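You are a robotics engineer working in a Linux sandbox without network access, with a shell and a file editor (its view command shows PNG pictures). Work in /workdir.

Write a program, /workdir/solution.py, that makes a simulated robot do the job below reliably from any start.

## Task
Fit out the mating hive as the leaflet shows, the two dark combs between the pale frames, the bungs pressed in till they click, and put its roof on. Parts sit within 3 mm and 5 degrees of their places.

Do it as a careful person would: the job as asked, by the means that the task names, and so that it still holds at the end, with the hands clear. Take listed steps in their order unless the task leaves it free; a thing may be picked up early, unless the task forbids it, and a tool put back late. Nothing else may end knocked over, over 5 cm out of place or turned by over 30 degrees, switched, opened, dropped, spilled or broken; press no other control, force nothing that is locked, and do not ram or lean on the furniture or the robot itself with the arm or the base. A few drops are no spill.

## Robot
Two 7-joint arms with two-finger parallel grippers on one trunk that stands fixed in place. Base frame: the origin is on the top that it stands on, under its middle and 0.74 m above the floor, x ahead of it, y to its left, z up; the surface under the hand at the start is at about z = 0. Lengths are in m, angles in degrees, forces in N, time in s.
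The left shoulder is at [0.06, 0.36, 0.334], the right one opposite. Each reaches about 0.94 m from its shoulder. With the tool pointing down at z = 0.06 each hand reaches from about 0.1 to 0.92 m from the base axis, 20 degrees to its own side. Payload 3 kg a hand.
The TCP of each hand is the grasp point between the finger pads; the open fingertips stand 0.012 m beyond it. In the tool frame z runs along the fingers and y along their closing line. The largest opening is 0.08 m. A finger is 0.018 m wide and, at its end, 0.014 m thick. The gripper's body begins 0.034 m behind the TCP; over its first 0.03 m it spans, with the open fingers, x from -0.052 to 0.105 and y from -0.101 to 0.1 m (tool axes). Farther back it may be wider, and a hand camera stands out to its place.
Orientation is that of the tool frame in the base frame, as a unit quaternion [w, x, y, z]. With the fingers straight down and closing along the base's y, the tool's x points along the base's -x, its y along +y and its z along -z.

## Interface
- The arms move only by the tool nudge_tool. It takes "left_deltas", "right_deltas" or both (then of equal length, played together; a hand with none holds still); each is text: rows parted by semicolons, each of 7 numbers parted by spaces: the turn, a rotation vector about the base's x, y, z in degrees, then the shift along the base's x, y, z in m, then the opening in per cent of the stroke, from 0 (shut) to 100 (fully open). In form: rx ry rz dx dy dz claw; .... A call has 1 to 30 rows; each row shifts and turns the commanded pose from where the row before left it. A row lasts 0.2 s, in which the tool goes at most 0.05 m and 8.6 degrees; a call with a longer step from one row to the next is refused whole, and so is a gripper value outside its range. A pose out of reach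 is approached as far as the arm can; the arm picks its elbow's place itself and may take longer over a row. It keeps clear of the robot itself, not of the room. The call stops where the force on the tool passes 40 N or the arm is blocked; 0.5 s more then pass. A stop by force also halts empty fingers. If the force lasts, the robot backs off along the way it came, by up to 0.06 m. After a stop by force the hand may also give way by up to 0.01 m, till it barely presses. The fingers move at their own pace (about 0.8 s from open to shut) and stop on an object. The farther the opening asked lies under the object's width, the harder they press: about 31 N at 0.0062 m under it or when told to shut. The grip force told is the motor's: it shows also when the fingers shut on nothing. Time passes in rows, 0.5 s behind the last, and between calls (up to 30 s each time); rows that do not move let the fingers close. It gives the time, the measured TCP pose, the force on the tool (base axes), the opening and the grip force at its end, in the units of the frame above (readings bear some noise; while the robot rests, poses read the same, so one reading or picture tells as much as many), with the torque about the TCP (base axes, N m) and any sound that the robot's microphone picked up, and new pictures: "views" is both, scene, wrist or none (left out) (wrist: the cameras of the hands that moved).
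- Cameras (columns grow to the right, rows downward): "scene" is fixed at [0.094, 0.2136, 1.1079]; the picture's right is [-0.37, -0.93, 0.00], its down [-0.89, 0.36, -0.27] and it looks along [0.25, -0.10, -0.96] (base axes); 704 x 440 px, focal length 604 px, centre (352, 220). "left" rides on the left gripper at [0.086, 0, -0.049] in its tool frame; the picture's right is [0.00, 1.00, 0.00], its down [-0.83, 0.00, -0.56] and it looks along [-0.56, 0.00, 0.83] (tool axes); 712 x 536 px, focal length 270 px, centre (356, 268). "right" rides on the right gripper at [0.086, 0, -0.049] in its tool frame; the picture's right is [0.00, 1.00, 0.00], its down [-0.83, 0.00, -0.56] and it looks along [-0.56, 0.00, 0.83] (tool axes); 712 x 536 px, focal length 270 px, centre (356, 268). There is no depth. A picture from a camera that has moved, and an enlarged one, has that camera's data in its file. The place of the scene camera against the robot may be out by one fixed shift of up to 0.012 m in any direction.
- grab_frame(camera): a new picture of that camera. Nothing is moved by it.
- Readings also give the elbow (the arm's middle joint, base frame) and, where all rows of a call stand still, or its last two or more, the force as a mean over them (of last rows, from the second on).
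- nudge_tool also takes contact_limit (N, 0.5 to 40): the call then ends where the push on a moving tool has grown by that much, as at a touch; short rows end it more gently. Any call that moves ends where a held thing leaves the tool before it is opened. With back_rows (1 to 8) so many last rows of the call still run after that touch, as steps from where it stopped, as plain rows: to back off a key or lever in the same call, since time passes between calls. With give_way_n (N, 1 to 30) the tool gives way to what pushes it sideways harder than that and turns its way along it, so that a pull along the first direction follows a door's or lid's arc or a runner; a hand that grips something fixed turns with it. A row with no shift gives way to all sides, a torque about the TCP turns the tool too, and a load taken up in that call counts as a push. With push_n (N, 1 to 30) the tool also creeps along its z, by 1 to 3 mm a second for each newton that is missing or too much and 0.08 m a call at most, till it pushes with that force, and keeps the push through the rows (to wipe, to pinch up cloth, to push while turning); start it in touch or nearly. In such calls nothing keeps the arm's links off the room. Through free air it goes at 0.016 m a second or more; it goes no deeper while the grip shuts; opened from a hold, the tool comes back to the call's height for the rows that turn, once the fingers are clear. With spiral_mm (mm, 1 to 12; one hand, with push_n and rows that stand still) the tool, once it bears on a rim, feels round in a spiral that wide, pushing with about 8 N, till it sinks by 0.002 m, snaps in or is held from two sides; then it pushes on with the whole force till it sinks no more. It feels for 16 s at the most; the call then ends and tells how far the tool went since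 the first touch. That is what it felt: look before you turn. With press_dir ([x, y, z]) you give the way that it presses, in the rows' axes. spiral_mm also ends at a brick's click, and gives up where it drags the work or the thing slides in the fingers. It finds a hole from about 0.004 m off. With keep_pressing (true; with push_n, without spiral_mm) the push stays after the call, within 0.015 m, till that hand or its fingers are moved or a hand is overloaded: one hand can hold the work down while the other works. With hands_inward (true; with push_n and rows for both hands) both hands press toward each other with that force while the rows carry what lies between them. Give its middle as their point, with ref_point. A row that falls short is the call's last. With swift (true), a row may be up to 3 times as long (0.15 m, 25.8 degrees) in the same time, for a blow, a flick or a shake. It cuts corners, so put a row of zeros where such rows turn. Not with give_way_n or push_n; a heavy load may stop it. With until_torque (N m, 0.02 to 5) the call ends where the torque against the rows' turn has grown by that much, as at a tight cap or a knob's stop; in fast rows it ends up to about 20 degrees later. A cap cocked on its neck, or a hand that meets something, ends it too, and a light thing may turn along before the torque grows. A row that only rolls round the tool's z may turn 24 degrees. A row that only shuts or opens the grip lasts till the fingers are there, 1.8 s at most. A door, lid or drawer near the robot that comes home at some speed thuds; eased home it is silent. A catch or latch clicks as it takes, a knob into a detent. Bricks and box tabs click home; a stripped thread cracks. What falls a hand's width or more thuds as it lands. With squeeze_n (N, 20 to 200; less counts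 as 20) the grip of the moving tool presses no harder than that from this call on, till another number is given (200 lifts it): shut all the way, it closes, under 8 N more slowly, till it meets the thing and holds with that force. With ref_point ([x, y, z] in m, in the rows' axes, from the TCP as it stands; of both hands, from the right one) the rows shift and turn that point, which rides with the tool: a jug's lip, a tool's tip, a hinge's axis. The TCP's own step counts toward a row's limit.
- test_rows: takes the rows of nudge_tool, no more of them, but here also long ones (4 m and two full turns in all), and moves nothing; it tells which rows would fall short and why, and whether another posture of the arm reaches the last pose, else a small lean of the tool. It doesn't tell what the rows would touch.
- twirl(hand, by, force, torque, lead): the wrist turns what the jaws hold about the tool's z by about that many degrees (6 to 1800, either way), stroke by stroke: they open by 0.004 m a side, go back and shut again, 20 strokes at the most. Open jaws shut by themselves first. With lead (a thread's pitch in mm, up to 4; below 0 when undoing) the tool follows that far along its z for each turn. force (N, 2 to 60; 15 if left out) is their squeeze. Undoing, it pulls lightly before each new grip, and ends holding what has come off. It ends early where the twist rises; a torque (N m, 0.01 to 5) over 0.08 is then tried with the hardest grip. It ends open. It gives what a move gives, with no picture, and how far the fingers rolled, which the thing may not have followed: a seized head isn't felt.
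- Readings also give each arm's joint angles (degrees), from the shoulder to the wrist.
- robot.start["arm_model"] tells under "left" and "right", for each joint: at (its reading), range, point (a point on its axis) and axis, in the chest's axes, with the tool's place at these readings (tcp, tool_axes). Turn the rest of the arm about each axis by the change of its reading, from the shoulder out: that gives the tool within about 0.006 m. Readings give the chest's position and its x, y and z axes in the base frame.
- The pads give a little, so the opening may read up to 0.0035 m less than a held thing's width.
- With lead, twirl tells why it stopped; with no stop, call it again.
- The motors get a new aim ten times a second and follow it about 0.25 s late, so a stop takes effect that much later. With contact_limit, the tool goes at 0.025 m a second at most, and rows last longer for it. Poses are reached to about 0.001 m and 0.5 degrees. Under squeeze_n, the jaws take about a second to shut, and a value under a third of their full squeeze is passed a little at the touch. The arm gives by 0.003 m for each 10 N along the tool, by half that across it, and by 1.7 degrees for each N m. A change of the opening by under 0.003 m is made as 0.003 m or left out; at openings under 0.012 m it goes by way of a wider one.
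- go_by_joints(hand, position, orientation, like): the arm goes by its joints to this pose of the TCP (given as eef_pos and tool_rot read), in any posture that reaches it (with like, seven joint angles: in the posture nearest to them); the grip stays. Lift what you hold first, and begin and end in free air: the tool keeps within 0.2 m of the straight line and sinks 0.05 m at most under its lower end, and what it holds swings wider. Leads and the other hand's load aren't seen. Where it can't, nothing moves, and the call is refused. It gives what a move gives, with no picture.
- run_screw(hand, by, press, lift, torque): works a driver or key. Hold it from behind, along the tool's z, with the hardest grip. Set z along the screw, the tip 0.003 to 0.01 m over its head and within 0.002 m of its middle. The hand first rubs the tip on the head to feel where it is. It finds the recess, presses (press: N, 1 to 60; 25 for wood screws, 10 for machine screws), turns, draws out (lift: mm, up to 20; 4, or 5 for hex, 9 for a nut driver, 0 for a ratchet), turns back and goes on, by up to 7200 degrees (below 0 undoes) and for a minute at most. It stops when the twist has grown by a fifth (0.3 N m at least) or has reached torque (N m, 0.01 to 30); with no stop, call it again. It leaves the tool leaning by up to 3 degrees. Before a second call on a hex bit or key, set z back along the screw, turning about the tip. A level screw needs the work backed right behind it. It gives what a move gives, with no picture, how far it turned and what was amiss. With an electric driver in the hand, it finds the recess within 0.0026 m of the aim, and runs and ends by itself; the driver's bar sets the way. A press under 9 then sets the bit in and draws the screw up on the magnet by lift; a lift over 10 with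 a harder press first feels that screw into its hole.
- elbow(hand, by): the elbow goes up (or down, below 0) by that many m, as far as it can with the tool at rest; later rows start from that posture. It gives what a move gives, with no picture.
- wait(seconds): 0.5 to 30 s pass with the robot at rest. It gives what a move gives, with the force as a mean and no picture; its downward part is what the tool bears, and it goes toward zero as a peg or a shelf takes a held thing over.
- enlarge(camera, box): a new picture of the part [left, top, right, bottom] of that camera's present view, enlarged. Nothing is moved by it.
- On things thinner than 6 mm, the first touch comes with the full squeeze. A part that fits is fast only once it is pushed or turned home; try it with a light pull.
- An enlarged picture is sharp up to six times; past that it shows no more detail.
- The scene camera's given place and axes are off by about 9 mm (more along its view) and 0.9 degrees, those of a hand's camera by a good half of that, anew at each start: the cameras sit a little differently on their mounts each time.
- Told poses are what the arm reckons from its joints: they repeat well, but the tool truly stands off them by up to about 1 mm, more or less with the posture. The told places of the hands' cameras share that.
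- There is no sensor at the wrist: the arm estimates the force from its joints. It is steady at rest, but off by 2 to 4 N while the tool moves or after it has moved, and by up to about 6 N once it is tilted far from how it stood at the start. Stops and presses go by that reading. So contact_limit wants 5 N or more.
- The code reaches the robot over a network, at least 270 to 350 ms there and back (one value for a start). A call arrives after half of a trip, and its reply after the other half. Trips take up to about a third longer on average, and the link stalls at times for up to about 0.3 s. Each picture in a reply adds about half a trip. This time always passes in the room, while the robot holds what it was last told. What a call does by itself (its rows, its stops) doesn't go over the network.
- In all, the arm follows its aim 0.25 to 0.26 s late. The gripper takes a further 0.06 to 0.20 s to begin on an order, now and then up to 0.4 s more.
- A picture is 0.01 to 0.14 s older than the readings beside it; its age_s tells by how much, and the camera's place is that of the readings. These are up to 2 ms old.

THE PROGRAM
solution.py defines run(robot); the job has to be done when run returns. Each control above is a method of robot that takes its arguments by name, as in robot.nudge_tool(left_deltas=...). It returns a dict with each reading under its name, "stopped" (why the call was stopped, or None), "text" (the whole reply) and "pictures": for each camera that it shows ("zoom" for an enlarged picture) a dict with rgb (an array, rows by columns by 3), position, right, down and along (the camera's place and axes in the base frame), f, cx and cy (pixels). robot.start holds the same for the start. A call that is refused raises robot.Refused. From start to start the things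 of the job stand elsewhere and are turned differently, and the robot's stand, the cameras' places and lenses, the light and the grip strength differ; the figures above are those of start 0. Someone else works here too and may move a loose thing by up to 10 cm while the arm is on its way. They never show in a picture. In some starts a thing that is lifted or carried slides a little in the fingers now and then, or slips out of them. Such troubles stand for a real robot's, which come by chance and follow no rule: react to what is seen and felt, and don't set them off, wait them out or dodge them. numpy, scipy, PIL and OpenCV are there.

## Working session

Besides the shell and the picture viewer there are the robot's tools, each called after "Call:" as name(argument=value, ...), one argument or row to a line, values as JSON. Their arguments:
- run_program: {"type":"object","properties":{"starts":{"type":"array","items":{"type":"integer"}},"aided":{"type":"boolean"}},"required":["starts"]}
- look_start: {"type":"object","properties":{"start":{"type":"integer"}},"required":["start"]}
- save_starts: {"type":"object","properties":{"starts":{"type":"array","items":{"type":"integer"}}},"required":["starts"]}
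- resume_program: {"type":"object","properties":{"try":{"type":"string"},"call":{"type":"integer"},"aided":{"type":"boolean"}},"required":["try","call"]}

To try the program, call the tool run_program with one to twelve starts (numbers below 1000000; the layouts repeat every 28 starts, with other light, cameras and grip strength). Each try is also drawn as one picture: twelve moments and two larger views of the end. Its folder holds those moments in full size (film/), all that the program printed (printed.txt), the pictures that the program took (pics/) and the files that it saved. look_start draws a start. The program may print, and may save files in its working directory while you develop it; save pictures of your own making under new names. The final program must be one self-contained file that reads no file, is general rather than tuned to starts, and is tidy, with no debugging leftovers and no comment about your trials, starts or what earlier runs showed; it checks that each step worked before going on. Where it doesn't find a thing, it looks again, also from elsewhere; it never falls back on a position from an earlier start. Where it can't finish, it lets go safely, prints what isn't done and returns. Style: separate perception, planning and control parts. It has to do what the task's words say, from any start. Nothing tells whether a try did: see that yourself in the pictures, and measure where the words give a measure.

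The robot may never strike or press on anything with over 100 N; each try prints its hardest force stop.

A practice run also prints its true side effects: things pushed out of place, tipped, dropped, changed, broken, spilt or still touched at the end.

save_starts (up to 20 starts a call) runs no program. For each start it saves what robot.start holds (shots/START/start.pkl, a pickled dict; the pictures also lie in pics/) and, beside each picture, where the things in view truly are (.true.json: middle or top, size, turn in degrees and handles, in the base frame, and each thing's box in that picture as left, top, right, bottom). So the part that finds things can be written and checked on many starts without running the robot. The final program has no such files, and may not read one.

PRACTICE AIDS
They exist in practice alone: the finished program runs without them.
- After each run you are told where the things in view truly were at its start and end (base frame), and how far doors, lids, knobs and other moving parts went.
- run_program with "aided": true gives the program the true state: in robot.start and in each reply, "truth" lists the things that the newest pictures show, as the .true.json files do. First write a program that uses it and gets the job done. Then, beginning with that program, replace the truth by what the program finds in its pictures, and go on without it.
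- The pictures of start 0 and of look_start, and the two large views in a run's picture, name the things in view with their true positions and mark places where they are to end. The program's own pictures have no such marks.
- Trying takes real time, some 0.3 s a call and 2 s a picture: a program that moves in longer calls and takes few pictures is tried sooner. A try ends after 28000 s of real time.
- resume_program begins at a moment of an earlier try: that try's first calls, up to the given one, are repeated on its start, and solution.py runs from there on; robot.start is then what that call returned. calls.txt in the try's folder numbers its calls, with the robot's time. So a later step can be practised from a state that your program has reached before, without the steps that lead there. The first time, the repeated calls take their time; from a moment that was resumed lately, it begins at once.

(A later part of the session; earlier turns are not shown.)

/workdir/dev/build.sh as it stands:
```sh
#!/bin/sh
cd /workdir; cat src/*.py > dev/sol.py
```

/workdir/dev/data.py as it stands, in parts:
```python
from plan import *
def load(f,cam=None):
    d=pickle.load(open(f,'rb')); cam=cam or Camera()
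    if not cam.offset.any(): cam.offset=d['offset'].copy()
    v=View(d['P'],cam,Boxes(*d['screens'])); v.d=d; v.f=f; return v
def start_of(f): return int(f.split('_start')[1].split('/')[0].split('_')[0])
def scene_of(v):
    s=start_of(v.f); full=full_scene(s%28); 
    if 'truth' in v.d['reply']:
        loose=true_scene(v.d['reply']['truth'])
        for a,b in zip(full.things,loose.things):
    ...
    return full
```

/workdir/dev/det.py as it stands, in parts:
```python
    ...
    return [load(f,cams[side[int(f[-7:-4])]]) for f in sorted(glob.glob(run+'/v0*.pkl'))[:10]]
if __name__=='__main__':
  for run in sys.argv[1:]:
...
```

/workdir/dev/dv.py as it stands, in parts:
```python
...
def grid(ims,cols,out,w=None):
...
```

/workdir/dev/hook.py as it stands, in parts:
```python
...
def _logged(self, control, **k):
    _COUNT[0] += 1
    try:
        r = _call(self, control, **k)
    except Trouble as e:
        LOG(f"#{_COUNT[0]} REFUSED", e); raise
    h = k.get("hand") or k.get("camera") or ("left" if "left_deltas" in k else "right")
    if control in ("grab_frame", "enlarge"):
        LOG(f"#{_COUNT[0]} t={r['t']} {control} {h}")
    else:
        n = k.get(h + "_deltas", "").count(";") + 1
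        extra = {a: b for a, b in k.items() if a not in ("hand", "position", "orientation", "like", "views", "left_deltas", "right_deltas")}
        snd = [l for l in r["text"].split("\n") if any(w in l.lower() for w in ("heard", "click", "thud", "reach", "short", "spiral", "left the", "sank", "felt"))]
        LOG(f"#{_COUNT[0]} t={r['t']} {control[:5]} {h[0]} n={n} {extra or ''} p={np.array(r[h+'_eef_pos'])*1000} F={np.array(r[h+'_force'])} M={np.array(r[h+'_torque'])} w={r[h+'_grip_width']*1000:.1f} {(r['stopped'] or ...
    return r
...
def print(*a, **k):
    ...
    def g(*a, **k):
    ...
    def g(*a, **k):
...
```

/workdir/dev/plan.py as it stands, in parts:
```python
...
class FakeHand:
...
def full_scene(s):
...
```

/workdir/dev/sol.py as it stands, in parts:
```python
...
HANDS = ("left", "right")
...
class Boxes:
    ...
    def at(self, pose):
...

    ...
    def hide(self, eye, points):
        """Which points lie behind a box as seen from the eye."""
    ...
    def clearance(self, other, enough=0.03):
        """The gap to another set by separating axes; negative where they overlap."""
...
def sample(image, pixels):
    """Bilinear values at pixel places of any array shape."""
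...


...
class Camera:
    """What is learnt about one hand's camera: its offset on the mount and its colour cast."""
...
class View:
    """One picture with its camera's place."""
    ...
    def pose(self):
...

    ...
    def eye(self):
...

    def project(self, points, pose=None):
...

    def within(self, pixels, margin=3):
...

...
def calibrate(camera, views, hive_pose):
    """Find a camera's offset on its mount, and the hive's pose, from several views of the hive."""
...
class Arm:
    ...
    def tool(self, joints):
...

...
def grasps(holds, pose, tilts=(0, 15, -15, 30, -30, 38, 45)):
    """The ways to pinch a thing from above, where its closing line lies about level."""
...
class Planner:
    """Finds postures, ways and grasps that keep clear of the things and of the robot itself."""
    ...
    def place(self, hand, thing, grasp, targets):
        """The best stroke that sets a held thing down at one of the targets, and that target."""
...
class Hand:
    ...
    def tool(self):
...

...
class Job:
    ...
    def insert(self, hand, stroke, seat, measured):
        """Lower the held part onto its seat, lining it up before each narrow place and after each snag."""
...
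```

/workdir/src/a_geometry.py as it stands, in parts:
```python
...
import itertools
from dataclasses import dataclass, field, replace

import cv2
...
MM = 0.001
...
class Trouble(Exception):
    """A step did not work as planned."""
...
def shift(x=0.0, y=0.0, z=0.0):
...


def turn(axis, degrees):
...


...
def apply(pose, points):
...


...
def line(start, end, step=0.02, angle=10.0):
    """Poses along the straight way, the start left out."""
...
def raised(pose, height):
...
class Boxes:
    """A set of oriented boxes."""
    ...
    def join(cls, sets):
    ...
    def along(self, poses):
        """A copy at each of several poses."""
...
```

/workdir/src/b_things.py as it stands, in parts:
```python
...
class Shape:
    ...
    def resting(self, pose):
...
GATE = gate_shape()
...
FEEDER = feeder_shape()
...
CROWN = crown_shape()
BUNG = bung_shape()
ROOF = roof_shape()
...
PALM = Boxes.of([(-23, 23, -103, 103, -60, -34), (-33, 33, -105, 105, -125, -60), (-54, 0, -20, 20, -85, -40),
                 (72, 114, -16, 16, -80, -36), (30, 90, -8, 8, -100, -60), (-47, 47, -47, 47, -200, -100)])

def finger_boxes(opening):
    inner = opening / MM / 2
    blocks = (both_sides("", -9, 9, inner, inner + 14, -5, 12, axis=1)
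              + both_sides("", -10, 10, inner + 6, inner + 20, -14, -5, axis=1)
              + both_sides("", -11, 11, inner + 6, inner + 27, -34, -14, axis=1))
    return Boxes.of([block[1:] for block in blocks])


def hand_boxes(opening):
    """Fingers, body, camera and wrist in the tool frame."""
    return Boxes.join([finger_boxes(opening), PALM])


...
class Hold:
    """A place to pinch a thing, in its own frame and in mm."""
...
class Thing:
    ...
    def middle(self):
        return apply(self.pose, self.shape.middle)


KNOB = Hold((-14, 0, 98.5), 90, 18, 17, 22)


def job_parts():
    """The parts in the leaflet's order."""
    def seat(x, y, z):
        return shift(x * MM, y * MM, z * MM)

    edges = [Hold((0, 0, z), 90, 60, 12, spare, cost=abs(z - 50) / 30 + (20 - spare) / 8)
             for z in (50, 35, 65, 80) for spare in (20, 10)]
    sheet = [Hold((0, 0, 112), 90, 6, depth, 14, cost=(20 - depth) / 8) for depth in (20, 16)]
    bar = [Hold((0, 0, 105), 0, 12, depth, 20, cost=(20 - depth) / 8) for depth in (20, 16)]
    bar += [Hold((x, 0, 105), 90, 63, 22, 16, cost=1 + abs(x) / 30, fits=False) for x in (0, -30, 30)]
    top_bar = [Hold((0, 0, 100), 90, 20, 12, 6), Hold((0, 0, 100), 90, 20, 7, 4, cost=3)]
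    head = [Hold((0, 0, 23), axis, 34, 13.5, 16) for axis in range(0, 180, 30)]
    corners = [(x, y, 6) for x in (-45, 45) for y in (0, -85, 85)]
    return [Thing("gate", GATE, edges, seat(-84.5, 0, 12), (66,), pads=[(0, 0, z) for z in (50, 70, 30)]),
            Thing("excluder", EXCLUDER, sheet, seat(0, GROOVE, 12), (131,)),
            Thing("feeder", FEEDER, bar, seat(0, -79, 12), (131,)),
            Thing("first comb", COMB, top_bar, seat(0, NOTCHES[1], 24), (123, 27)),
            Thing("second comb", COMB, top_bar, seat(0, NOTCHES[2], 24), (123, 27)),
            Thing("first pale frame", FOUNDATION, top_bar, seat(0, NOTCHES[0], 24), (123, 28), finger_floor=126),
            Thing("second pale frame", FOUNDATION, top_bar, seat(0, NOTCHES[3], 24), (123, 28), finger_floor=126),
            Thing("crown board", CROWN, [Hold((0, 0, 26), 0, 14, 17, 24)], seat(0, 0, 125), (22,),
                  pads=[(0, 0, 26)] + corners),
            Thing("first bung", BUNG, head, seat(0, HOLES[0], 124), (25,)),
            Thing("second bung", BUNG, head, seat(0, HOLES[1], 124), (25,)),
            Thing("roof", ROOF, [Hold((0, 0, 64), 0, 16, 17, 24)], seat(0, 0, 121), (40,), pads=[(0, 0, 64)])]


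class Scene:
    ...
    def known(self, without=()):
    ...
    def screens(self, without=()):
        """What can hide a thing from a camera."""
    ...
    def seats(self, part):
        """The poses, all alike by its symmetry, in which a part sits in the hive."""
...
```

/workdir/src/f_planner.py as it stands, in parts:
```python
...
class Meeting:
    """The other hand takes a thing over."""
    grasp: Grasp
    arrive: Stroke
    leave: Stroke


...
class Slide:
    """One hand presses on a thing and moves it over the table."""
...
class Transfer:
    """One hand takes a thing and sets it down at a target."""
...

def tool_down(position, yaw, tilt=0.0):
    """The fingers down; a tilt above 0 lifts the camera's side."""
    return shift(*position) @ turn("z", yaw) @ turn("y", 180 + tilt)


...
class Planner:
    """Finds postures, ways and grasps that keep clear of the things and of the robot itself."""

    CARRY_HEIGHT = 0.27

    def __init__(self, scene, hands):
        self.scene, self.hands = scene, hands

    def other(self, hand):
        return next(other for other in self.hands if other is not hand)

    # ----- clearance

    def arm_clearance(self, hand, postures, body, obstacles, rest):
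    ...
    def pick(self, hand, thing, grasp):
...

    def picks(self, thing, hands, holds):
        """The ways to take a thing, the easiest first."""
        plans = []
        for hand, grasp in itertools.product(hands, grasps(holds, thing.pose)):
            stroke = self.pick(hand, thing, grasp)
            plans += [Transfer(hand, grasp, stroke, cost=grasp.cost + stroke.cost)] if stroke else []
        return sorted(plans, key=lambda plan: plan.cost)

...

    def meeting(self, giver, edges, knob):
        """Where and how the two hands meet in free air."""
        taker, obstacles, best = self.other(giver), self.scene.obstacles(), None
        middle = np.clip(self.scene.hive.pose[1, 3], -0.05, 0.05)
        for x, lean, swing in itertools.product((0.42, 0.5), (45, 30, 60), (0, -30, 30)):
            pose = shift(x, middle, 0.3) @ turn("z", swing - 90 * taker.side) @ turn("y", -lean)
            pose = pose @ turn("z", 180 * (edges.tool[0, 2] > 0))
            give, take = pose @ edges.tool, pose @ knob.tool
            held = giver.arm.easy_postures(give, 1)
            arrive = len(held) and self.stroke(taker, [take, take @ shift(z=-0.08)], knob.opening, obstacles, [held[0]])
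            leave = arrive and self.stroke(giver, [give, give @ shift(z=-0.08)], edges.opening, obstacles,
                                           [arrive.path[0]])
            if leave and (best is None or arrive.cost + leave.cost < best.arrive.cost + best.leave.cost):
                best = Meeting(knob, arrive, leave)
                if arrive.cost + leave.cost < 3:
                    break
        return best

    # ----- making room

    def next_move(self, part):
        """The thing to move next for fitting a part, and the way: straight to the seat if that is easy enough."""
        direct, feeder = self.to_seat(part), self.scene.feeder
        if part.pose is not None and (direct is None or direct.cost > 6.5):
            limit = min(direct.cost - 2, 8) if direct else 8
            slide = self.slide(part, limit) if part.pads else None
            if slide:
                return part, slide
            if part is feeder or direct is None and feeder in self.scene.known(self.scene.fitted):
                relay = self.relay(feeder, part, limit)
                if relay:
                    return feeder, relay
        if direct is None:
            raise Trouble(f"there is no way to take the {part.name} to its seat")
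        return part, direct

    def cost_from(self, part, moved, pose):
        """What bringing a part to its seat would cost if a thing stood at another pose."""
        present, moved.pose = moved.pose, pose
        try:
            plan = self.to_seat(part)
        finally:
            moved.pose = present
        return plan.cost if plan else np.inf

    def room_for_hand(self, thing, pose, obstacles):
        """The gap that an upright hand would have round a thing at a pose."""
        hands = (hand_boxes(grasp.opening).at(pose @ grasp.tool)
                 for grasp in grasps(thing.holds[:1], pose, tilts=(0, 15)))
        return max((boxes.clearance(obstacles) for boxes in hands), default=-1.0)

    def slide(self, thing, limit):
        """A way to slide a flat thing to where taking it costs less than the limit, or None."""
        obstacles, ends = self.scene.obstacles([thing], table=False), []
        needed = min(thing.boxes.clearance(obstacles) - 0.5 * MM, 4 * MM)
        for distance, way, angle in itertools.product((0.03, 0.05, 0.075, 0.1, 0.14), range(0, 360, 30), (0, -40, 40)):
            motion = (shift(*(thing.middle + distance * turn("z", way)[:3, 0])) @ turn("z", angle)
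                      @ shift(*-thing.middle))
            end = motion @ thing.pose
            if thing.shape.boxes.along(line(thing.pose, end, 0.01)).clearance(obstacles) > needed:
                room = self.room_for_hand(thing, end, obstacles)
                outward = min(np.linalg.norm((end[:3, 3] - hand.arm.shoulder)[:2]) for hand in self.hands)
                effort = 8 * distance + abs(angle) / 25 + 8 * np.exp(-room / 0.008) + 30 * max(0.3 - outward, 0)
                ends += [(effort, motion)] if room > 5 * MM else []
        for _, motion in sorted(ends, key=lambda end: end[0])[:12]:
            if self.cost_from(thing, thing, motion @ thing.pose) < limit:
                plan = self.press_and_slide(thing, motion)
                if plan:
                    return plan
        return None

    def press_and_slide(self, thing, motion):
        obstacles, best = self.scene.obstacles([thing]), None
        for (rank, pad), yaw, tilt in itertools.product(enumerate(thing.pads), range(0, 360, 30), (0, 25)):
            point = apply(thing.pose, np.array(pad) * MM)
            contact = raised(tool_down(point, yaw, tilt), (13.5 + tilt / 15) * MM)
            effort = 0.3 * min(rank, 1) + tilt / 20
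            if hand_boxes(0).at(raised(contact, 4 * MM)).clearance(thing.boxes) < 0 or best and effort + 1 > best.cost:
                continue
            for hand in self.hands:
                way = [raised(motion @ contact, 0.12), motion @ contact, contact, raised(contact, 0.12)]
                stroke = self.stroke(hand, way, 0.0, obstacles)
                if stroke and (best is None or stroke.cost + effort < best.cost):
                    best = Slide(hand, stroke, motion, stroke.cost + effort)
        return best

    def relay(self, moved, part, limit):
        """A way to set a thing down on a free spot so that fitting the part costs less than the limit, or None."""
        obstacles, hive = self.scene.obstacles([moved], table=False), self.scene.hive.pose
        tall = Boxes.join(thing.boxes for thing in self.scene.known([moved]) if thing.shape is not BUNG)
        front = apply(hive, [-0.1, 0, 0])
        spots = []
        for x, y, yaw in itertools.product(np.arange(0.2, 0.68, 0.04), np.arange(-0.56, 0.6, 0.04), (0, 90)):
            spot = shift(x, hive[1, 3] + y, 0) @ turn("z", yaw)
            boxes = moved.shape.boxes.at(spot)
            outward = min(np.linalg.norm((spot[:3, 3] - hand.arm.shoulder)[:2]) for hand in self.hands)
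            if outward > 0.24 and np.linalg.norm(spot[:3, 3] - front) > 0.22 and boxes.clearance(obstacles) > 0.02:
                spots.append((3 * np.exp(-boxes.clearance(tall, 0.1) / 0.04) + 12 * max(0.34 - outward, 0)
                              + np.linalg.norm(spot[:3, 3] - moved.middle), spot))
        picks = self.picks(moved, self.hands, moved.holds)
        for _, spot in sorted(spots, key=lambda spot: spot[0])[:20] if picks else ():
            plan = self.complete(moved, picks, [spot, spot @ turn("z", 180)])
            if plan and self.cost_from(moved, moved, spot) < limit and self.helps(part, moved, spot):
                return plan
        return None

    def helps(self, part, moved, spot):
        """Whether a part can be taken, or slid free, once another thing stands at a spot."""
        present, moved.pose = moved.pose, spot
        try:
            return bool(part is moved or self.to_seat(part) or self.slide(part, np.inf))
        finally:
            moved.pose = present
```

View /workdir/dev/a.jpg

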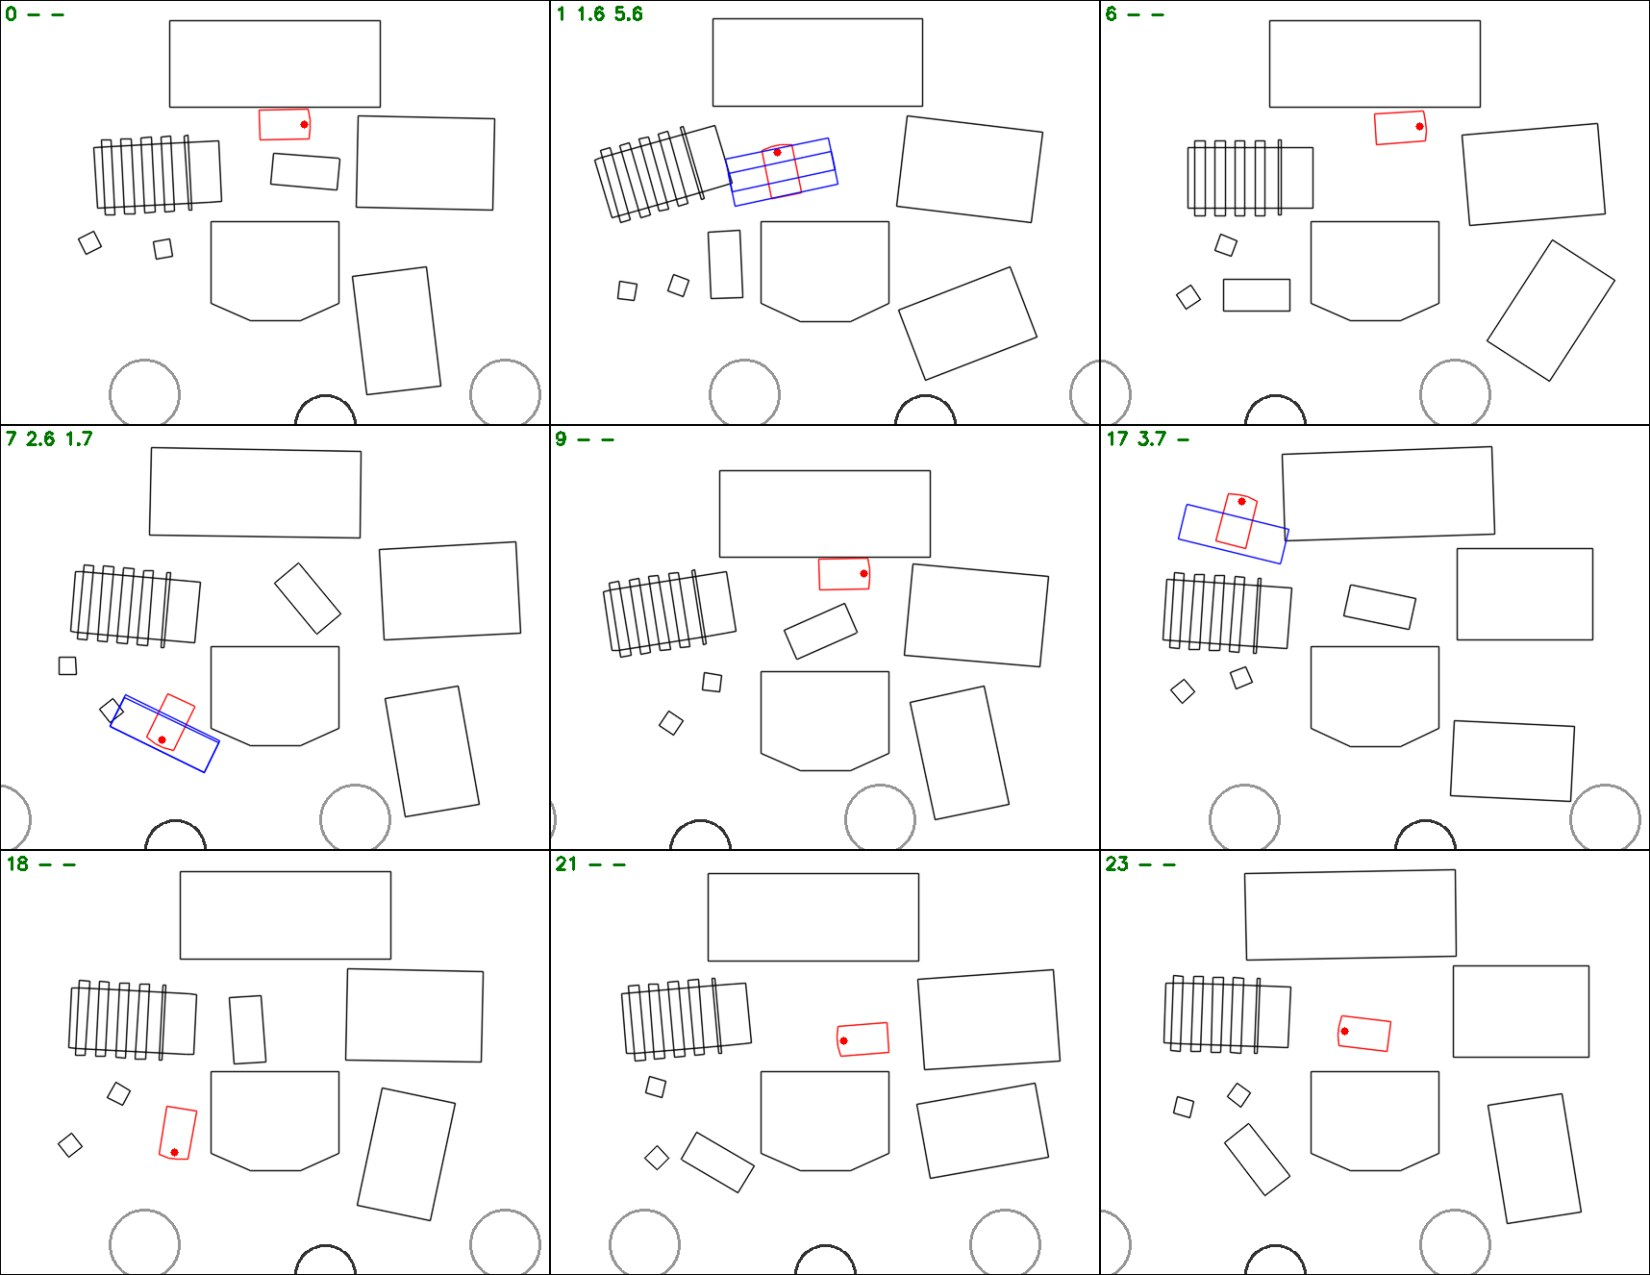

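```bash
cd /workdir/dev && export OMP_NUM_THREADS=1 OPENBLAS_NUM_THREADS=1; cat > /tmp/t.py <<'EOF'
import sys; sys.path.insert(0,'/workdir/dev')
from plan import *
sc=full_scene(1); g=sc.gate; seat=sc.seats(g)[0]
for rest in GATE.rests:
  for kt in (0,-8,-15):
    k=[k for k in grasps([KNOB],seat,tilts=(kt,)) if k.tool[0,0]<0][0]
    print('knob tilt',kt,'z axis',k.tool[:3,2].round(2),'pos',(k.tool[:3,3]*1e3).round(),'palm-hive',round(1e3*PALM.at(seat@k.tool).clearance(sc.hive.boxes),1),'fing',round(1e3*finger_boxes(.021).at(seat@k.tool).clearance(sc.hive.boxes),1))
    for z in (20,35,50,65,80):
        row=[]
        for e in grasps([Hold((0,0,z),90,60,12,20)],rest.pose,tilts=(-30,-15,0,15,30,45)):
            row.append(round(1e3*hand_boxes(e.opening).at(e.tool).clearance(hand_boxes(k.opening).at(k.tool))))
        print('   z',z,row)
print([round(e.tool[2,0]) for e in grasps([Hold((0,0,z),90,60,12,20)],GATE.rests[0].pose,tilts=(0,))])
for s in (0,1,2,3,4,5,16):
    sc=full_scene(s); hands=[FakeHand(h) for h in HANDS]; P=Planner(sc,hands); g=sc.gate
    print(s,sc.hive.pose[:2,3].round(3),[[(lambda e:round(float(e.cost),1) if e else None)(P.place(h,g,k,sc.seats(g))[0]) for k in grasps([KNOB],sc.seats(g)[0],tilts=(0,-4,-8,-12,-16)) if k.tool[0,0]<0] for h in hands])
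EOF
python3 /tmp/t.py
```

```text
knob tilt 0 z axis [ 0. -0. -1.] pos [-14.   0.  94.] palm-hive 2.5 fing 5.5
   z 20 [-32, -27, -14, 5, 30, 30, 30, 30, 30, 20, 5, -17]
   z 35 [-40, -36, -28, 2, 29, 30, 30, 30, 30, 14, -1, -24]
   z 50 [-35, -36, -33, -1, 19, 17, 19, 21, 17, 0, -15, -26]
   z 65 [-50, -41, -30, -1, 6, 6, 6, 7, 3, -13, -30, -33]
   z 80 [-57, -41, -20, -1, 6, 4, 6, 3, -12, -26, -40, -40]
knob tilt -8 z axis [ 0.14 -0.   -0.99] pos [-14.   0.  95.] palm-hive 6.2 fing 5.9
   z 20 [-30, -20, -4, 12, 30, 30, 30, 30, 30, 20, 4, -7]
   z 35 [-41, -35, -19, 8, 30, 30, 30, 30, 30, 17, 3, -17]
   z 50 [-33, -36, -23, 5, 21, 19, 21, 23, 23, 10, -8, -17]
   z 65 [-48, -36, -20, 5, 6, 6, 6, 8, 10, -3, -21, -29]
   z 80 [-56, -27, -17, 6, 6, 6, 6, 6, -2, -16, -32, -40]
knob tilt -15 z axis [ 0.26 -0.   -0.97] pos [-14.   0.  95.] palm-hive 9.7 fing 4.7
   z 20 [-27, -13, 3, 18, 30, 30, 30, 30, 30, 18, 3, 0]
   z 35 [-40, -28, -11, 14, 30, 30, 30, 30, 30, 18, 3, -9]
   z 50 [-36, -36, -15, 12, 22, 21, 22, 24, 25, 18, -1, -10]
   z 65 [-45, -36, -11, 9, 7, 6, 7, 9, 12, 6, -12, -25]
   z 80 [-45, -25, -7, 6, 6, 6, 6, 6, 5, -8, -23, -39]
knob tilt 0 z axis [ 0. -0. -1.] pos [-14.   0.  94.] palm-hive 2.5 fing 5.5
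   z 20 [30, 30, 27, 14, -9, -51, -31, -16, -5, 11, 29, 30]
   z 35 [30, 30, 23, 13, -22, -61, -38, -18, -5, -4, 14, 30]
   z 50 [18, 20, 20, 0, -35, -63, -35, -23, -11, -18, -1, 17]
   z 65 [6, 6, 7, -15, -48, -58, -50, -29, -24, -32, -16, 6]
   z 80 [5, 6, -5, -29, -46, -47, -58, -29, -24, -32, -31, -6]
knob tilt -8 z axis [ 0.14 -0.   -0.99] pos [-14.   0.  95.] palm-hive 6.2 fing 5.9
   z 20 [30, 30, 29, 13, -24, -63, -31, -20, 0, 3, 18, 30]
   z 35 [30, 30, 26, -1, -37, -63, -40, -25, -8, -12, 3, 26]
   z 50 [19, 22, 15, -16, -50, -63, -50, -29, -20, -26, -12, 11]
   z 65 [6, 7, 1, -30, -54, -55, -54, -42, -24, -24, -27, -4]
   z 80 [6, 5, -13, -40, -47, -45, -53, -44, -24, -24, -32, -19]
knob tilt -15 z axis [ 0.26 -0.   -0.97] pos [-14.   0.  95.] palm-hive 9.7 fing 4.7
   z 20 [30, 30, 30, 0, -37, -63, -37, -24, -3, -5, 8, 28]
   z 35 [30, 30, 19, -15, -50, -63, -50, -31, -18, -19, -6, 14]
   z 50 [20, 21, 4, -29, -60, -56, -60, -34, -24, -18, -21, -1]
   z 65 [6, 9, -11, -44, -53, -53, -53, -49, -24, -24, -32, -15]
   z 80 [6, -3, -26, -44, -45, -47, -51, -56, -27, -24, -32, -30]
[1, -1]
0 [0.326 0.1  ] [[5.5, 5.7, 6.7, 8.3, None], [2.2, 1.7, 1.4, 1.4, 1.6]]
1 [0.324 0.2  ] [[None, None, None, None, None], [2.3, 2.2, 2.4, 2.2, 2.2]]
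2 [0.326 0.   ] [[2.3, 2.0, 1.9, 2.3, 3.1], [2.3, 2.0, 1.9, 2.3, 3.1]]
3 [ 0.326 -0.2  ] [[2.3, 2.1, 2.4, 2.2, 2.2], [None, None, None, None, None]]
4 [ 0.326 -0.1  ] [[2.2, 1.7, 1.4, 1.4, 1.6], [5.5, 5.7, 6.6, 8.3, None]]
5 [ 0.276 -0.1  ] [[2.3, 1.8, 1.6, 1.7, 2.4], [9.3, None, None, None, None]]
16 [0.326 0.   ] [[2.3, 2.0, 1.9, 2.3, 3.1], [2.3, 2.0, 1.9, 2.3, 3.1]]
```

```bash
cd /workdir && cat > dev/ed.py <<'EOF'
def sub(p, pairs):
    p='/workdir/'+p; s=open(p).read()
    for a,b in pairs:
        assert s.count(a)==1, (p,a,s.count(a))
        s=s.replace(a,b)
    open(p,'w').write(s)
def between(p, a, b, new):
    p='/workdir/'+p; s=open(p).read()
    assert s.count(a)==1,(a,s.count(a)); i=s.index(a); j=len(s) if b is None else s.index(b,i+1)
    open(p,'w').write(s[:i]+new+s[j:])
EOF
cd dev && python3 - <<'EOF'
from ed import *
between('src/f_planner.py',"    def picks(self, thing, hands, holds):","    def meeting(self",'''    def openers(self, thing, holds):
        """Transfers that so far have only a hand and a grasp."""
        return [Transfer(hand, grasp, cost=grasp.cost) for grasp in grasps(holds, thing.pose) for hand in self.hands]

    def with_picks(self, thing, plans):
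        """Those of some transfers whose hands can take the thing, the easiest first."""
        strokes = [(plan, self.pick(plan.hand, thing, plan.grasp)) for plan in plans]
        return sorted((replace(plan, pick=stroke, cost=plan.cost + stroke.cost) for plan, stroke in strokes if stroke),
                      key=lambda plan: plan.cost)

    def with_place(self, thing, plan, targets):
        place, target = self.place(plan.hand, thing, plan.grasp, targets)
        return place and replace(plan, place=place, target=target, cost=plan.cost + place.cost)

    def complete(self, thing, plans, targets):
        """The best of some transfers, given easiest first, that can go on to one of the targets, or None."""
        best = None
        for plan in plans:
            if best and plan.cost + 0.3 > best.cost:
                break
            best = min(filter(None, (best, self.with_place(thing, plan, targets))), key=lambda p: p.cost, default=None)
        return best

    def to_seat(self, part):
        """The easiest way to bring a part from where it is, maybe in a hand, to its seat, or None."""
        held = [Transfer(hand, hand.grasp) for hand in self.hands if hand.load is part]
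        plans = held or self.openers(part, [hold for hold in part.holds if hold.fits])
        if part.shape is not GATE or held and held[0].grasp.hold is KNOB:
            plan = self.complete(part, held or self.with_picks(part, plans), self.scene.seats(part))
            return plan and replace(plan, final=True)
        plans = self.with_hand_overs(part, plans, (2 if held else 8) * MM)
        for plan in (plans if held else self.with_picks(part, plans))[:6]:
            meeting = self.meeting(plan.hand, plan.grasp, plan.meeting.grasp)
            if meeting:
                return replace(plan, meeting=meeting, final=True)
        return None

    # ----- the gate lies flat, so one hand lifts it by its edges and the other takes the knob

    def with_hand_overs(self, gate, plans, least_gap):
        """Those of some transfers that leave room for the other hand to take the knob and go on to the seat."""
        seat = self.scene.seats(gate)[0]
        knobs = [knob for knob in grasps([KNOB], seat, tilts=(0, -5, -10, -15)) if knob.tool[0, 0] < 0]
        ends = list(filter(None, (self.with_place(gate, Transfer(hand, knob), [seat])
                                  for hand in self.hands for knob in knobs)))
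        results = []
        for plan in plans:
            giver = hand_boxes(plan.grasp.opening).at(plan.grasp.tool)
            rooms = [(giver.clearance(hand_boxes(end.grasp.opening).at(end.grasp.tool)), end)
                     for end in ends if end.hand is not plan.hand]
            options = [(0.5 * end.cost + 3 * np.exp(-room / 0.008), end) for room, end in rooms if room > least_gap]
            if options:
                cost, end = min(options, key=lambda option: option[0])
                results.append(replace(plan, place=end.place, target=seat, cost=plan.cost + cost,
                                       meeting=Meeting(end.grasp)))
        return results

''')
between('src/f_planner.py',"    # ----- making room",None,'''    # ----- making room

    def next_move(self, part):
        """The thing to move next for fitting a part, and the way: straight to the seat if that is easy enough."""
        direct = self.to_seat(part)
        if part.pose is not None and (direct is None or direct.cost > self.EASY):
            limit = min(direct.cost - 2, self.EASY + 1.5) if direct else np.inf
            detour = self.slide(part, limit) or self.relay(part, part, limit)
            if detour:
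                return part, detour
            for thing in self.neighbours(part) if direct is None else ():
                relay = self.helps(part, thing, None) and self.relay(thing, part, np.inf)
                if relay:
                    return thing, relay
        if direct is None:
            raise Trouble(f"there is no way to take the {part.name} to its seat")
        return part, direct

    def neighbours(self, part):
        """The other parts that stand on the table near a part, the nearest first."""
        loose = [other for other in self.scene.known(self.scene.fitted + [part])
                 if other in self.scene.parts and other.stands_alone]
        gaps = [(other.boxes.clearance(part.boxes, 0.15), other) for other in loose]
        return [other for distance, other in sorted(gaps, key=lambda entry: entry[0]) if distance < 0.12]

    def helps(self, part, moved, spot):
        """Whether a part can be taken, or slid free, once another thing stands at a spot."""
        with moved.imagined_at(spot):
            return bool(self.to_seat(part) or self.slide(part, np.inf))

    def outreach(self, pose):
        """How far a place lies from the nearer arm's foot."""
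        return min(np.linalg.norm((pose[:3, 3] - hand.arm.shoulder)[:2]) for hand in self.hands)

    def slide(self, part, limit):
        """A way to slide a flat part to where bringing it to its seat costs less than the limit, or None."""
        presses = self.presses(part)
        if not presses:
            return None
        plans = self.openers(part, part.holds)
        plans = (self.with_hand_overs(part, plans, 12 * MM) if part.shape is GATE
                 else filter(None, (self.with_place(part, plan, self.scene.seats(part)) for plan in plans)))
        plans = sorted(plans, key=lambda plan: plan.cost)[:40]
        obstacles, options = self.scene.obstacles([part], table=False), []
        needed = min(part.boxes.clearance(obstacles) - 0.5 * MM, 6 * MM)
        for distance, way in itertools.product((0.03, 0.05, 0.075, 0.1, 0.14, 0.19), range(0, 360, 15)):
            motion = shift(*distance * turn("z", way)[:3, 0])
            end = motion @ part.pose
            if part.shape.boxes.along(line(part.pose, end, 0.01)).clearance(obstacles) > needed:
                rooms = [hand_boxes(plan.grasp.opening).at(end @ plan.grasp.tool).clearance(obstacles) for plan in plans]
                roomy = sorted(((plan.cost + 10 * np.exp(-room / 0.01), plan) for room, plan in zip(rooms, plans)
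                                if room > 7 * MM), key=lambda entry: entry[0])
                effort = 8 * distance + 30 * max(0.3 - self.outreach(end), 0)
                options += [(effort + roomy[0][0], effort, motion, [plan for _, plan in roomy[:6]])] if roomy else []
        rated = []
        for _, effort, motion, plans in sorted(options, key=lambda option: option[0])[:40]:
            with part.imagined_at(motion @ part.pose):
                rated += [(effort + plan.cost, motion) for plan in self.with_picks(part, plans)[:1] if plan.cost < limit]
        slides = (self.press_and_slide(part, presses, motion) for _, motion in sorted(rated, key=lambda r: r[0])[:12])
        return next(filter(None, slides), None)

    def presses(self, part):
        """The easiest ways to set the shut fingertips on a part, as slides that go nowhere yet."""
        obstacles, slides = self.scene.obstacles([part]), []
        for (rank, pad), yaw, tilt in itertools.product(enumerate(part.pads), range(0, 360, 30), (0, 25)):
            contact = raised(tool_down(apply(part.pose, np.array(pad) * MM), yaw, tilt), (13.5 + tilt / 15) * MM)
            for hand in self.hands if hand_boxes(0).at(raised(contact, 4 * MM)).clearance(part.boxes) > 0 else ():
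                stroke = self.stroke(hand, [contact, raised(contact, 0.12)], 0.0, obstacles)
                slides += [Slide(hand, stroke, np.eye(4), stroke.cost + 0.6 * min(rank, 1) + tilt / 20)] if stroke else []
        return sorted(slides, key=lambda slide: slide.cost)[:16]

    def press_and_slide(self, part, presses, motion):
        obstacles, slides = self.scene.obstacles([part]), []
        for press in presses:
            contact = press.stroke.contact
            way = [raised(motion @ contact, 0.12), motion @ contact, contact, raised(contact, 0.12)]
            stroke = self.stroke(press.hand, way, 0.0, obstacles)
            slides += [Slide(press.hand, stroke, motion, stroke.cost + press.cost)] if stroke else []
        return min(slides, key=lambda slide: slide.cost, default=None)

    def free_spots(self, thing, near):
        """Places on the table where a thing can stand and be taken up again, the best first."""
        obstacles, hive = self.scene.obstacles([thing], table=False), self.scene.hive.pose
        tall = Boxes.join(other.boxes for other in self.scene.known([thing]) if other.shape is not BUNG)
        front, spots = apply(hive, [-0.1, 0, 0]), []
        for x, y, yaw in itertools.product(np.arange(0.2, 0.68, 0.04), np.arange(-0.56, 0.6, 0.04), (0, 90)):
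            spot = shift(x, self.scene.centre[1] + y, 0) @ turn("z", yaw)
            boxes, outreach = thing.shape.boxes.at(spot), self.outreach(spot)
            if outreach > 0.24 and np.linalg.norm(spot[:3, 3] - front) > 0.22 and boxes.clearance(obstacles) > 0.02:
                spots.append((3 * np.exp(-boxes.clearance(tall, 0.1) / 0.04) + 12 * max(0.34 - outreach, 0)
                              + np.linalg.norm(spot[:3, 3] - near), spot))
        return [spot for _, spot in sorted(spots, key=lambda entry: entry[0])]

    def relay(self, moved, part, limit):
        """A way to set a thing down on a free spot from which it can be fitted, and which frees a part; or None."""
        picks = self.with_picks(moved, self.openers(moved, moved.holds)) if moved.stands_alone else []
        tries = 3
        for spot in self.free_spots(moved, moved.middle)[:30] if picks else ():
            plan = self.complete(moved, picks[:12], [spot, spot @ turn("z", 180)])
            with moved.imagined_at(spot):
                onward = plan and self.to_seat(moved)
            if onward and onward.cost < min(limit, self.EASY + 1.5):
                if moved is part or self.helps(part, moved, spot):
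                    return plan
                tries -= 1
                if not tries:
                    break
        return None
''')
sub('src/f_planner.py',[("    CARRY_HEIGHT = 0.27\n","    CARRY_HEIGHT = 0.27\n    EASY = 6.5  # the cost of a transfer up to which no detour is sought\n"),
("    arrive: Stroke\n    leave: Stroke\n","    arrive: Stroke = None\n    leave: Stroke = None\n")])
sub('src/b_things.py',[('''        return apply(self.pose, self.shape.middle)


KNOB''','''        return apply(self.pose, self.shape.middle)

    @property
    def stands_alone(self):
        """Whether it can stand on the bare table as it does in the hive."""
        return self.shape in (FEEDER, CROWN, BUNG, ROOF)

    @contextmanager
    def imagined_at(self, pose):
        present, self.pose = self.pose, pose
        try:
            yield
        finally:
            self.pose = present


KNOB'''),
("for z in (50, 35, 65, 80) for spare","for z in (50, 35, 65, 20) for spare"),
("def hand_boxes(opening):","@lru_cache(64)\ndef hand_boxes(opening):"),
("def finger_boxes(opening):","@lru_cache(64)\ndef finger_boxes(opening):")])
sub('src/a_geometry.py',[("from dataclasses import dataclass, field, replace\n","from contextlib import contextmanager\nfrom dataclasses import dataclass, field, replace\nfrom functools import lru_cache\n")])
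EOF
sh build.sh; export OMP_NUM_THREADS=1 OPENBLAS_NUM_THREADS=1; timeout 570 python3 plan.py
```

```text
0 6s gate FAIL(Trouble 2s) | bung l 5.0 t15
1 7s gate l 5.1 t15 m4.8 | feed: relay feeder l 6.0 t38 [0.2  0.68] | feed l 3.1 t15
2 6s gate l 4.5 t15 m3.0
3 6s gate r 3.6 t0 m1.8 | boar r 6.2 t38
4 18s gate: slide gate r 3.7 [-50.   0.] 0 | gate r 2.8 t15 m4.0 | feed: relay feeder l 3.2 t15 [0.4  0.46] | feed l 2.5 t0 | boar: slide crown board l 12.4 [71. 71.] 0 | boar l 2.6 t0
5 16s gate r 2.7 t0 m1.8 | feed: relay feeder r 3.2 t15 [ 0.48 -0.5 ] | feed r 5.2 t15 | boar: slide crown board r 6.6 [  95. -165.] 0 | boar r 1.6 t15 | roof: slide roof l 0.7 [15. 26.] 0 | roof l 0.8 t0
6 7s gate FAIL(Trouble 1s)
7 11s gate r 3.6 t15 m2.4 | feed: relay feeder r 1.8 t15 [ 0.52 -0.24] | feed l 2.5 t0 | boar: slide crown board r 5.3 [ 99. -99.] 0 | boar r 2.3 t15
8 9s gate: slide gate l 3.1 [26. 15.] 0 | gate l 2.8 t15 m4.0 | feed r 4.4 t0 | bung l 4.2 t30 | bung l 6.0 t38
9 11s gate FAIL(Trouble 1s) | boar: relay crown board r 7.3 t45 [ 0.2  -0.69] | boar r 5.0 t38 | roof r 4.9 t38
10 10s gate: slide gate r 2.5 [26. 97.] 0 | gate r 4.3 t0 m1.8 | boar r 5.1 t38 | roof r 4.9 t38
11 10s gate: slide gate l 5.4 [ 36. 135.] 0 | gate l 2.7 t15 m2.4
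12 6s gate r 3.2 t0 m1.8
13 12s gate r 5.3 t0 m1.8 | feed l 4.8 t-15 | boar: slide crown board r 3.1 [  -0. -190.] 0 | boar r 1.6 t15
14 11s gate r 4.9 t0 m1.2 | feed: relay feeder l 1.8 t0 [0.44 0.51] | feed l 1.6 t0 | boar: slide crown board l 10.1 [19. 72.] 0 | boar l 3.7 t0
15 9s gate r 4.7 t0 m1.8 | boar r 5.2 t38 | roof r 4.8 t38
16 19s gate: relay feeder l 0.7 t0 [0.6 0.6] [7s] | gate: slide gate l 2.7 [65. 37.] 0 | gate r 2.4 t0 m2.9 | boar: slide crown board l 1.0 [ 21. -21.] 0 | boar l 0.8 t0 | bung r 4.5 t-15
17 5s gate l 4.9 t15 m3.3
18 8s gate FAIL(Trouble 2s) | feed: relay feeder r 2.1 t0 [0.52 0.1 ] | feed r 1.6 t0
19 6s gate r 6.2 t15 m4.5
20 5s gate r 3.4 t0 m1.8
21 7s gate FAIL(Trouble 2s) | bung r 4.4 t-15
22 16s gate: slide gate l 8.7 [-43.  25.] 0 | gate r 4.0 t0 m1.8 | feed l 4.2 t0 | boar: relay crown board r 7.4 t45 [ 0.2  -0.69] | boar r 5.0 t38 | roof r 4.9 t38
23 7s gate FAIL(Trouble 0s) | boar r 4.7 t38
24 9s gate r 3.8 t15 m4.0 | boar r 5.5 t38
25 14s gate: relay feeder l 0.8 t0 [0.52 0.16] [7s] | gate: slide gate l 3.6 [-30.   0.] 0 | gate l 2.5 t0 m1.8
26 7s gate r 3.5 t15 m4.0 | boar r 4.2 t38
27 7s gate: slide gate r 5.6 [  0. 100.] 0 | gate r 4.9 t0 m1.1 | boar r 6.0 t45 | roof r 4.9 t38
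```

```bash
cd /workdir/dev && export OMP_NUM_THREADS=1 OPENBLAS_NUM_THREADS=1; cat > /tmp/t.py <<'EOF'
import sys; sys.path.insert(0,'/workdir/dev')
from plan import *
for s in (0,6,9,18,21,23):
    sc=full_scene(s); hands=[FakeHand(h) for h in HANDS]; P=Planner(sc,hands); g=sc.gate
    pr=P.presses(g); plans=P.with_hand_overs(g,P.openers(g,g.holds),12*MM)
    print(s,sc.hive.pose[:2,3].round(3),g.middle.round(3),'presses',len(pr),[round(float(p.cost),1) for p in pr[:3]],'plans',len(plans),{p.hand.name for p in plans})
    ob=sc.obstacles([g],table=False)
    best=[]
    for d,w in itertools.product((0.03,0.05,0.075,0.1,0.14,0.19),range(0,360,15)):
        m=shift(*d*turn('z',w)[:3,0]); end=m@g.pose
        c=g.shape.boxes.along(line(g.pose,end,.01)).clearance(ob)
        r=max([hand_boxes(p.grasp.opening).at(end@p.grasp.tool).clearance(ob) for p in plans],default=-1)
        best.append((round(r*1e3),round(c*1e3),d,w))
    print('   now',round(1e3*g.boxes.clearance(ob)),sorted([b for b in best if b[1]>-3],reverse=True)[:6])
EOF
python3 /tmp/t.py
```

```text
0 [0.326 0.1  ] [0.601 0.081 0.014] presses 0 [] plans 90 {'left', 'right'}
   now 5 [(-11, -2, 0.03, 165), (-12, 2, 0.05, 120), (-13, 1, 0.03, 150), (-15, 6, 0.03, 135), (-17, 7, 0.075, 105), (-18, 0, 0.03, 210)]
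6 [ 0.326 -0.2  ] [ 0.595 -0.25   0.014] presses 0 [] plans 46 {'right'}
   now 13 [(17, 19, 0.075, 225), (17, 19, 0.075, 135), (16, 20, 0.075, 210), (16, 20, 0.075, 150), (15, 21, 0.05, 180), (14, 17, 0.1, 120)]
9 [ 0.276 -0.25 ] [ 0.552 -0.288  0.014] presses 0 [] plans 40 {'right'}
   now 4 [(-2, 0, 0.075, 240), (-4, 6, 0.14, 105), (-14, 6, 0.1, 105), (-15, 3, 0.05, 240), (-18, 6, 0.075, 255), (-20, 0, 0.075, 120)]
18 [0.326 0.1  ] [0.284 0.295 0.014] presses 0 [] plans 90 {'left', 'right'}
   now 30 [(26, 30, 0.1, 120), (25, 25, 0.075, 105), (25, 20, 0.1, 105), (25, 13, 0.075, 90), (25, 4, 0.1, 90), (24, 30, 0.075, 120)]
21 [0.326 0.   ] [ 0.471 -0.077  0.014] presses 0 [] plans 92 {'left', 'right'}
   now 30 [(15, 30, 0.075, 30), (15, 26, 0.075, 330), (14, 30, 0.075, 45), (13, 30, 0.1, 60), (11, 30, 0.14, 60), (11, 30, 0.1, 45)]
23 [ 0.326 -0.2  ] [ 0.483 -0.179  0.014] presses 0 [] plans 46 {'right'}
   now 30 [(19, 30, 0.1, 300), (18, 30, 0.075, 315), (18, 30, 0.075, 45), (18, 30, 0.05, 0), (17, 30, 0.05, 345), (17, 30, 0.05, 15)]
```

```bash
cd /workdir/dev && python3 - <<'EOF'
from ed import *
sub('src/f_planner.py',[("raised(contact, 4 * MM)).clearance(part.boxes) > 0 else ():","raised(contact, 6 * MM)).clearance(part.boxes) > 0 else ():")])
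EOF
sh build.sh; export OMP_NUM_THREADS=1 OPENBLAS_NUM_THREADS=1; timeout 570 python3 plan.py 0 4 6 8 9 10 11 16 18 21 22 23 25 27
```

```text
0 16s gate: relay feeder r 0.9 t0 [ 0.44 -0.46] [8s] | gate: slide gate l 0.9 [-65. -38.] 0 | gate l 1.7 t0 m1.8 | bung l 5.0 t15
4 19s gate: slide gate r 0.9 [-50.   0.] 0 | gate r 2.8 t15 m4.0 | feed: relay feeder l 3.2 t15 [0.4  0.46] | feed l 2.5 t0 | boar: slide crown board l 12.4 [71. 71.] 0 [6s] | boar l 2.6 t0
6 10s gate: slide gate r 1.1 [-53. -53.] 0 | gate r 2.9 t0 m1.8
8 9s gate: slide gate l 0.9 [26. 15.] 0 | gate l 2.8 t15 m4.0 | feed r 4.4 t0 | bung l 4.2 t30 | bung l 6.0 t38
9 23s gate: relay feeder l 1.2 t0 [0.44 0.35] [9s] | gate: slide gate r 1.6 [-53. -53.] 0 | gate r 5.2 t0 m1.8 | boar: relay crown board r 7.3 t45 [ 0.2  -0.69] | boar r 5.0 t38 | roof r 4.9 t38
10 10s gate: slide gate r 2.2 [26. 97.] 0 | gate r 4.3 t0 m1.8 | boar r 5.1 t38 | roof r 4.9 t38
11 11s gate: slide gate l 4.9 [ 36. 135.] 0 [6s] | gate l 2.7 t15 m2.4
16 19s gate: relay feeder l 0.7 t0 [0.6 0.6] [7s] | gate: slide gate l 2.7 [65. 37.] 0 | gate r 2.4 t0 m2.9 | boar: slide crown board l 1.0 [ 21. -21.] 0 | boar l 0.8 t0 | bung r 4.5 t-15
18 10s gate: slide gate r 8.3 [19. 72.] 0 | gate l 4.3 t30 m2.7 | feed: relay feeder r 2.1 t0 [0.52 0.1 ] | feed r 1.6 t0
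21 9s gate: slide gate l 1.5 [65. 37.] 0 | gate r 2.1 t0 m1.8 | bung r 4.4 t-15
22 14s gate: slide gate r 2.8 [-43.  25.] 0 | gate r 4.0 t0 m1.8 | feed l 4.2 t0 | boar: relay crown board r 7.4 t45 [ 0.2  -0.69] | boar r 5.0 t38 | roof r 4.9 t38
23 8s gate: slide gate r 1.7 [50.  0.] 0 | gate r 2.3 t0 m1.8 | boar r 4.7 t38
25 6s gate: slide gate l 2.1 [-29.   8.] 0 | gate l 3.7 t15 m4.0
27 7s gate: slide gate r 3.7 [  0. 100.] 0 | gate r 4.9 t0 m1.1 | boar r 6.0 t45 | roof r 4.9 t38
```

```bash
cd /workdir/dev && python3 - <<'EOF'
from ed import *
sub('src/f_planner.py',[("""            detour = self.slide(part, limit) or self.relay(part, part, limit)
            if detour:
""","""            detour = self.slide(part, limit) or self.relay(part, part, limit)
            if detour and (direct is None or detour.cost < direct.cost):
""")])
EOF
sh build.sh; cat det.py; ls ../runs/019_start29/*.pkl | wc -l; cat > gset.py <<'EOF'
from data import *
import re
def views_of(run):
    """calibrated views of a run"""
    fs=sorted(glob.glob(f'/workdir/runs/{run}/v*.pkl')); cams={h:Camera() for h in HANDS}; vs=[]
    for f in fs:
        d=pickle.load(open(f,'rb')); r=d['reply']
        h=min(HANDS,key=lambda h:np.linalg.norm(np.array(r[h+'_eef_pos'])-d['P']['position']))
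        v=View(d['P'],cams[h],Boxes(*d['screens'])); v.d=d; v.f=f; v.h=h; vs.append(v)
    for h in HANDS:
        own=[v for v in vs if v.h==h]
        if own[-1].d['offset'].any(): cams[h].offset=own[-1].d['offset']
        else: cams[h].offset=np.zeros(6); calibrate(cams[h],own[:5],full_scene(start_of(vs[0].f)%28).hive.pose)
    return vs
RUNS=['015_start9']+[f'016_start{s}' for s in (0,1,12,14,16,23,24)]+['017_start3','019_start28','019_start29','019_start33','019_start44']
if __name__=='__main__':
    rows=[]; crops=[]
    for run in RUNS:
        vs=views_of(run); sc=full_scene(start_of(vs[0].f)%28); g=sc.gate
        for v in vs:
            n=int(re.findall(r'v(\d+)',v.f)[-1])
            if run in('017_start3','019_start33') and n>28 or n>50: continue
            if run=='019_start44' and n>31: sc.feeder.pose=shift(.6,.602,0)
            rest=GATE.resting(g.pose); pts=apply(g.pose,rest.points[rest.materials=='metal']); px=v.project(pts)
            ok=v.within(px)&~Boxes.join([sc.screens([g]),v.screens]).hide(v.eye,pts)
            if ok.mean()<.8: continue
            c=sample(v.colours,px[ok]); rows.append(c)
            m=v.project(g.middle[None])[0]; r=int(0.075*v.focal/np.linalg.norm(g.middle-v.eye))
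            im=cv2.getRectSubPix(v.d['P']['rgb'],(2*r,2*r),tuple(map(float,m))); im=cv2.resize(im,(110,110))[...,::-1].copy()
            cv2.putText(im,f"{run[-2:]}/{n}",(2,10),0,.35,(0,255,255)); cv2.putText(im,' '.join(f'{x:.2f}'.replace('0.','.') for x in np.median(c,0)),(2,105),0,.35,(0,255,255)); crops.append(im)
    c=np.vstack(rows); print(len(crops),np.percentile(c,[1,5,25,50,75,95,99],axis=0).round(2))
    grid(crops,13,'/tmp/m.jpg')
EOF
export OMP_NUM_THREADS=1 OPENBLAS_NUM_THREADS=1; python3 gset.py
```

```text
from data import *
ORDER=['hive','leaflet','roof','excluder','first comb','second comb','first pale frame','second pale frame','rack','crown board','feeder','first bung','second bung','gate']
def err(t,pose,true):
    best=None
    for o in true.things:
        if o.shape is t.shape and o.pose is not None:
            d=(apply(pose,t.shape.middle)-o.middle)*1e3; k=360/t.shape.symmetry if t.shape is not BUNG else 1e-3
            a=(heading(pose[:,1])-heading(o.pose[:,1])+k/2)%k-k/2
            if best is None or np.linalg.norm(d)<np.linalg.norm(best[0]): best=d,a
    return best
def survey_views(run):
    offs=[np.array([float(x) for x in l.split('[')[-1].strip(' ]\n').split()])/1000 for l in open(run+'/log.txt') if l.startswith('[') and l.count('[')==3]
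    cams=dict(zip(HANDS,[Camera(),Camera()]))
    for h,o in zip(HANDS,offs): cams[h].offset=o
    side={int(l.split()[0][1:]):l.split()[-1] for l in open(run+'/log.txt') if 'grab_frame' in l}
    return [load(f,cams[side[int(f[-7:-4])]]) for f in sorted(glob.glob(run+'/v0*.pkl'))[:10]]
if __name__=='__main__':
  for run in sys.argv[1:]:
    vs=survey_views(run); true=scene_of(vs[0]); sc=Scene(); by={t.name:t for t in sc.things}; out=[];t0=time.time()
    for n in ORDER:
        t=by[n]; fit=Search(t.shape,vs,sc.screens()).best(*(((0.08,sc.hive.pose[1,3]-.66),(sc.hive.pose[0,3]+.47,sc.hive.pose[1,3]+.66)) if n!="hive" else ((.15,-.5),(.6,.5))),(3,3,1,.3,.3,2))
        d,a=err(t,fit.pose,true); bad=np.linalg.norm(d)>(5 if n=="leaflet" else 3) or abs(a)>2
        out.append(f"{n.split()[-1][:4]} {fit.support*100:.0f} {fit.colour*100:.0f}"+(f" BAD {d.round()} {a:.0f}" if bad else ''))
        if fit.quality>0.15: t.pose=fit.pose
    print(run[-7:],f'{time.time()-t0:.0f}s','|'.join(out),flush=True)
37
97 [[ 0.07 -0.15 -0.55]
 [ 0.09  0.02 -0.35]
 [ 0.12  0.13 -0.04]
 [ 0.14  0.17  0.16]
 [ 0.17  0.2   0.39]
 [ 0.22  0.22  0.69]
 [ 0.31  0.23  0.81]]
```

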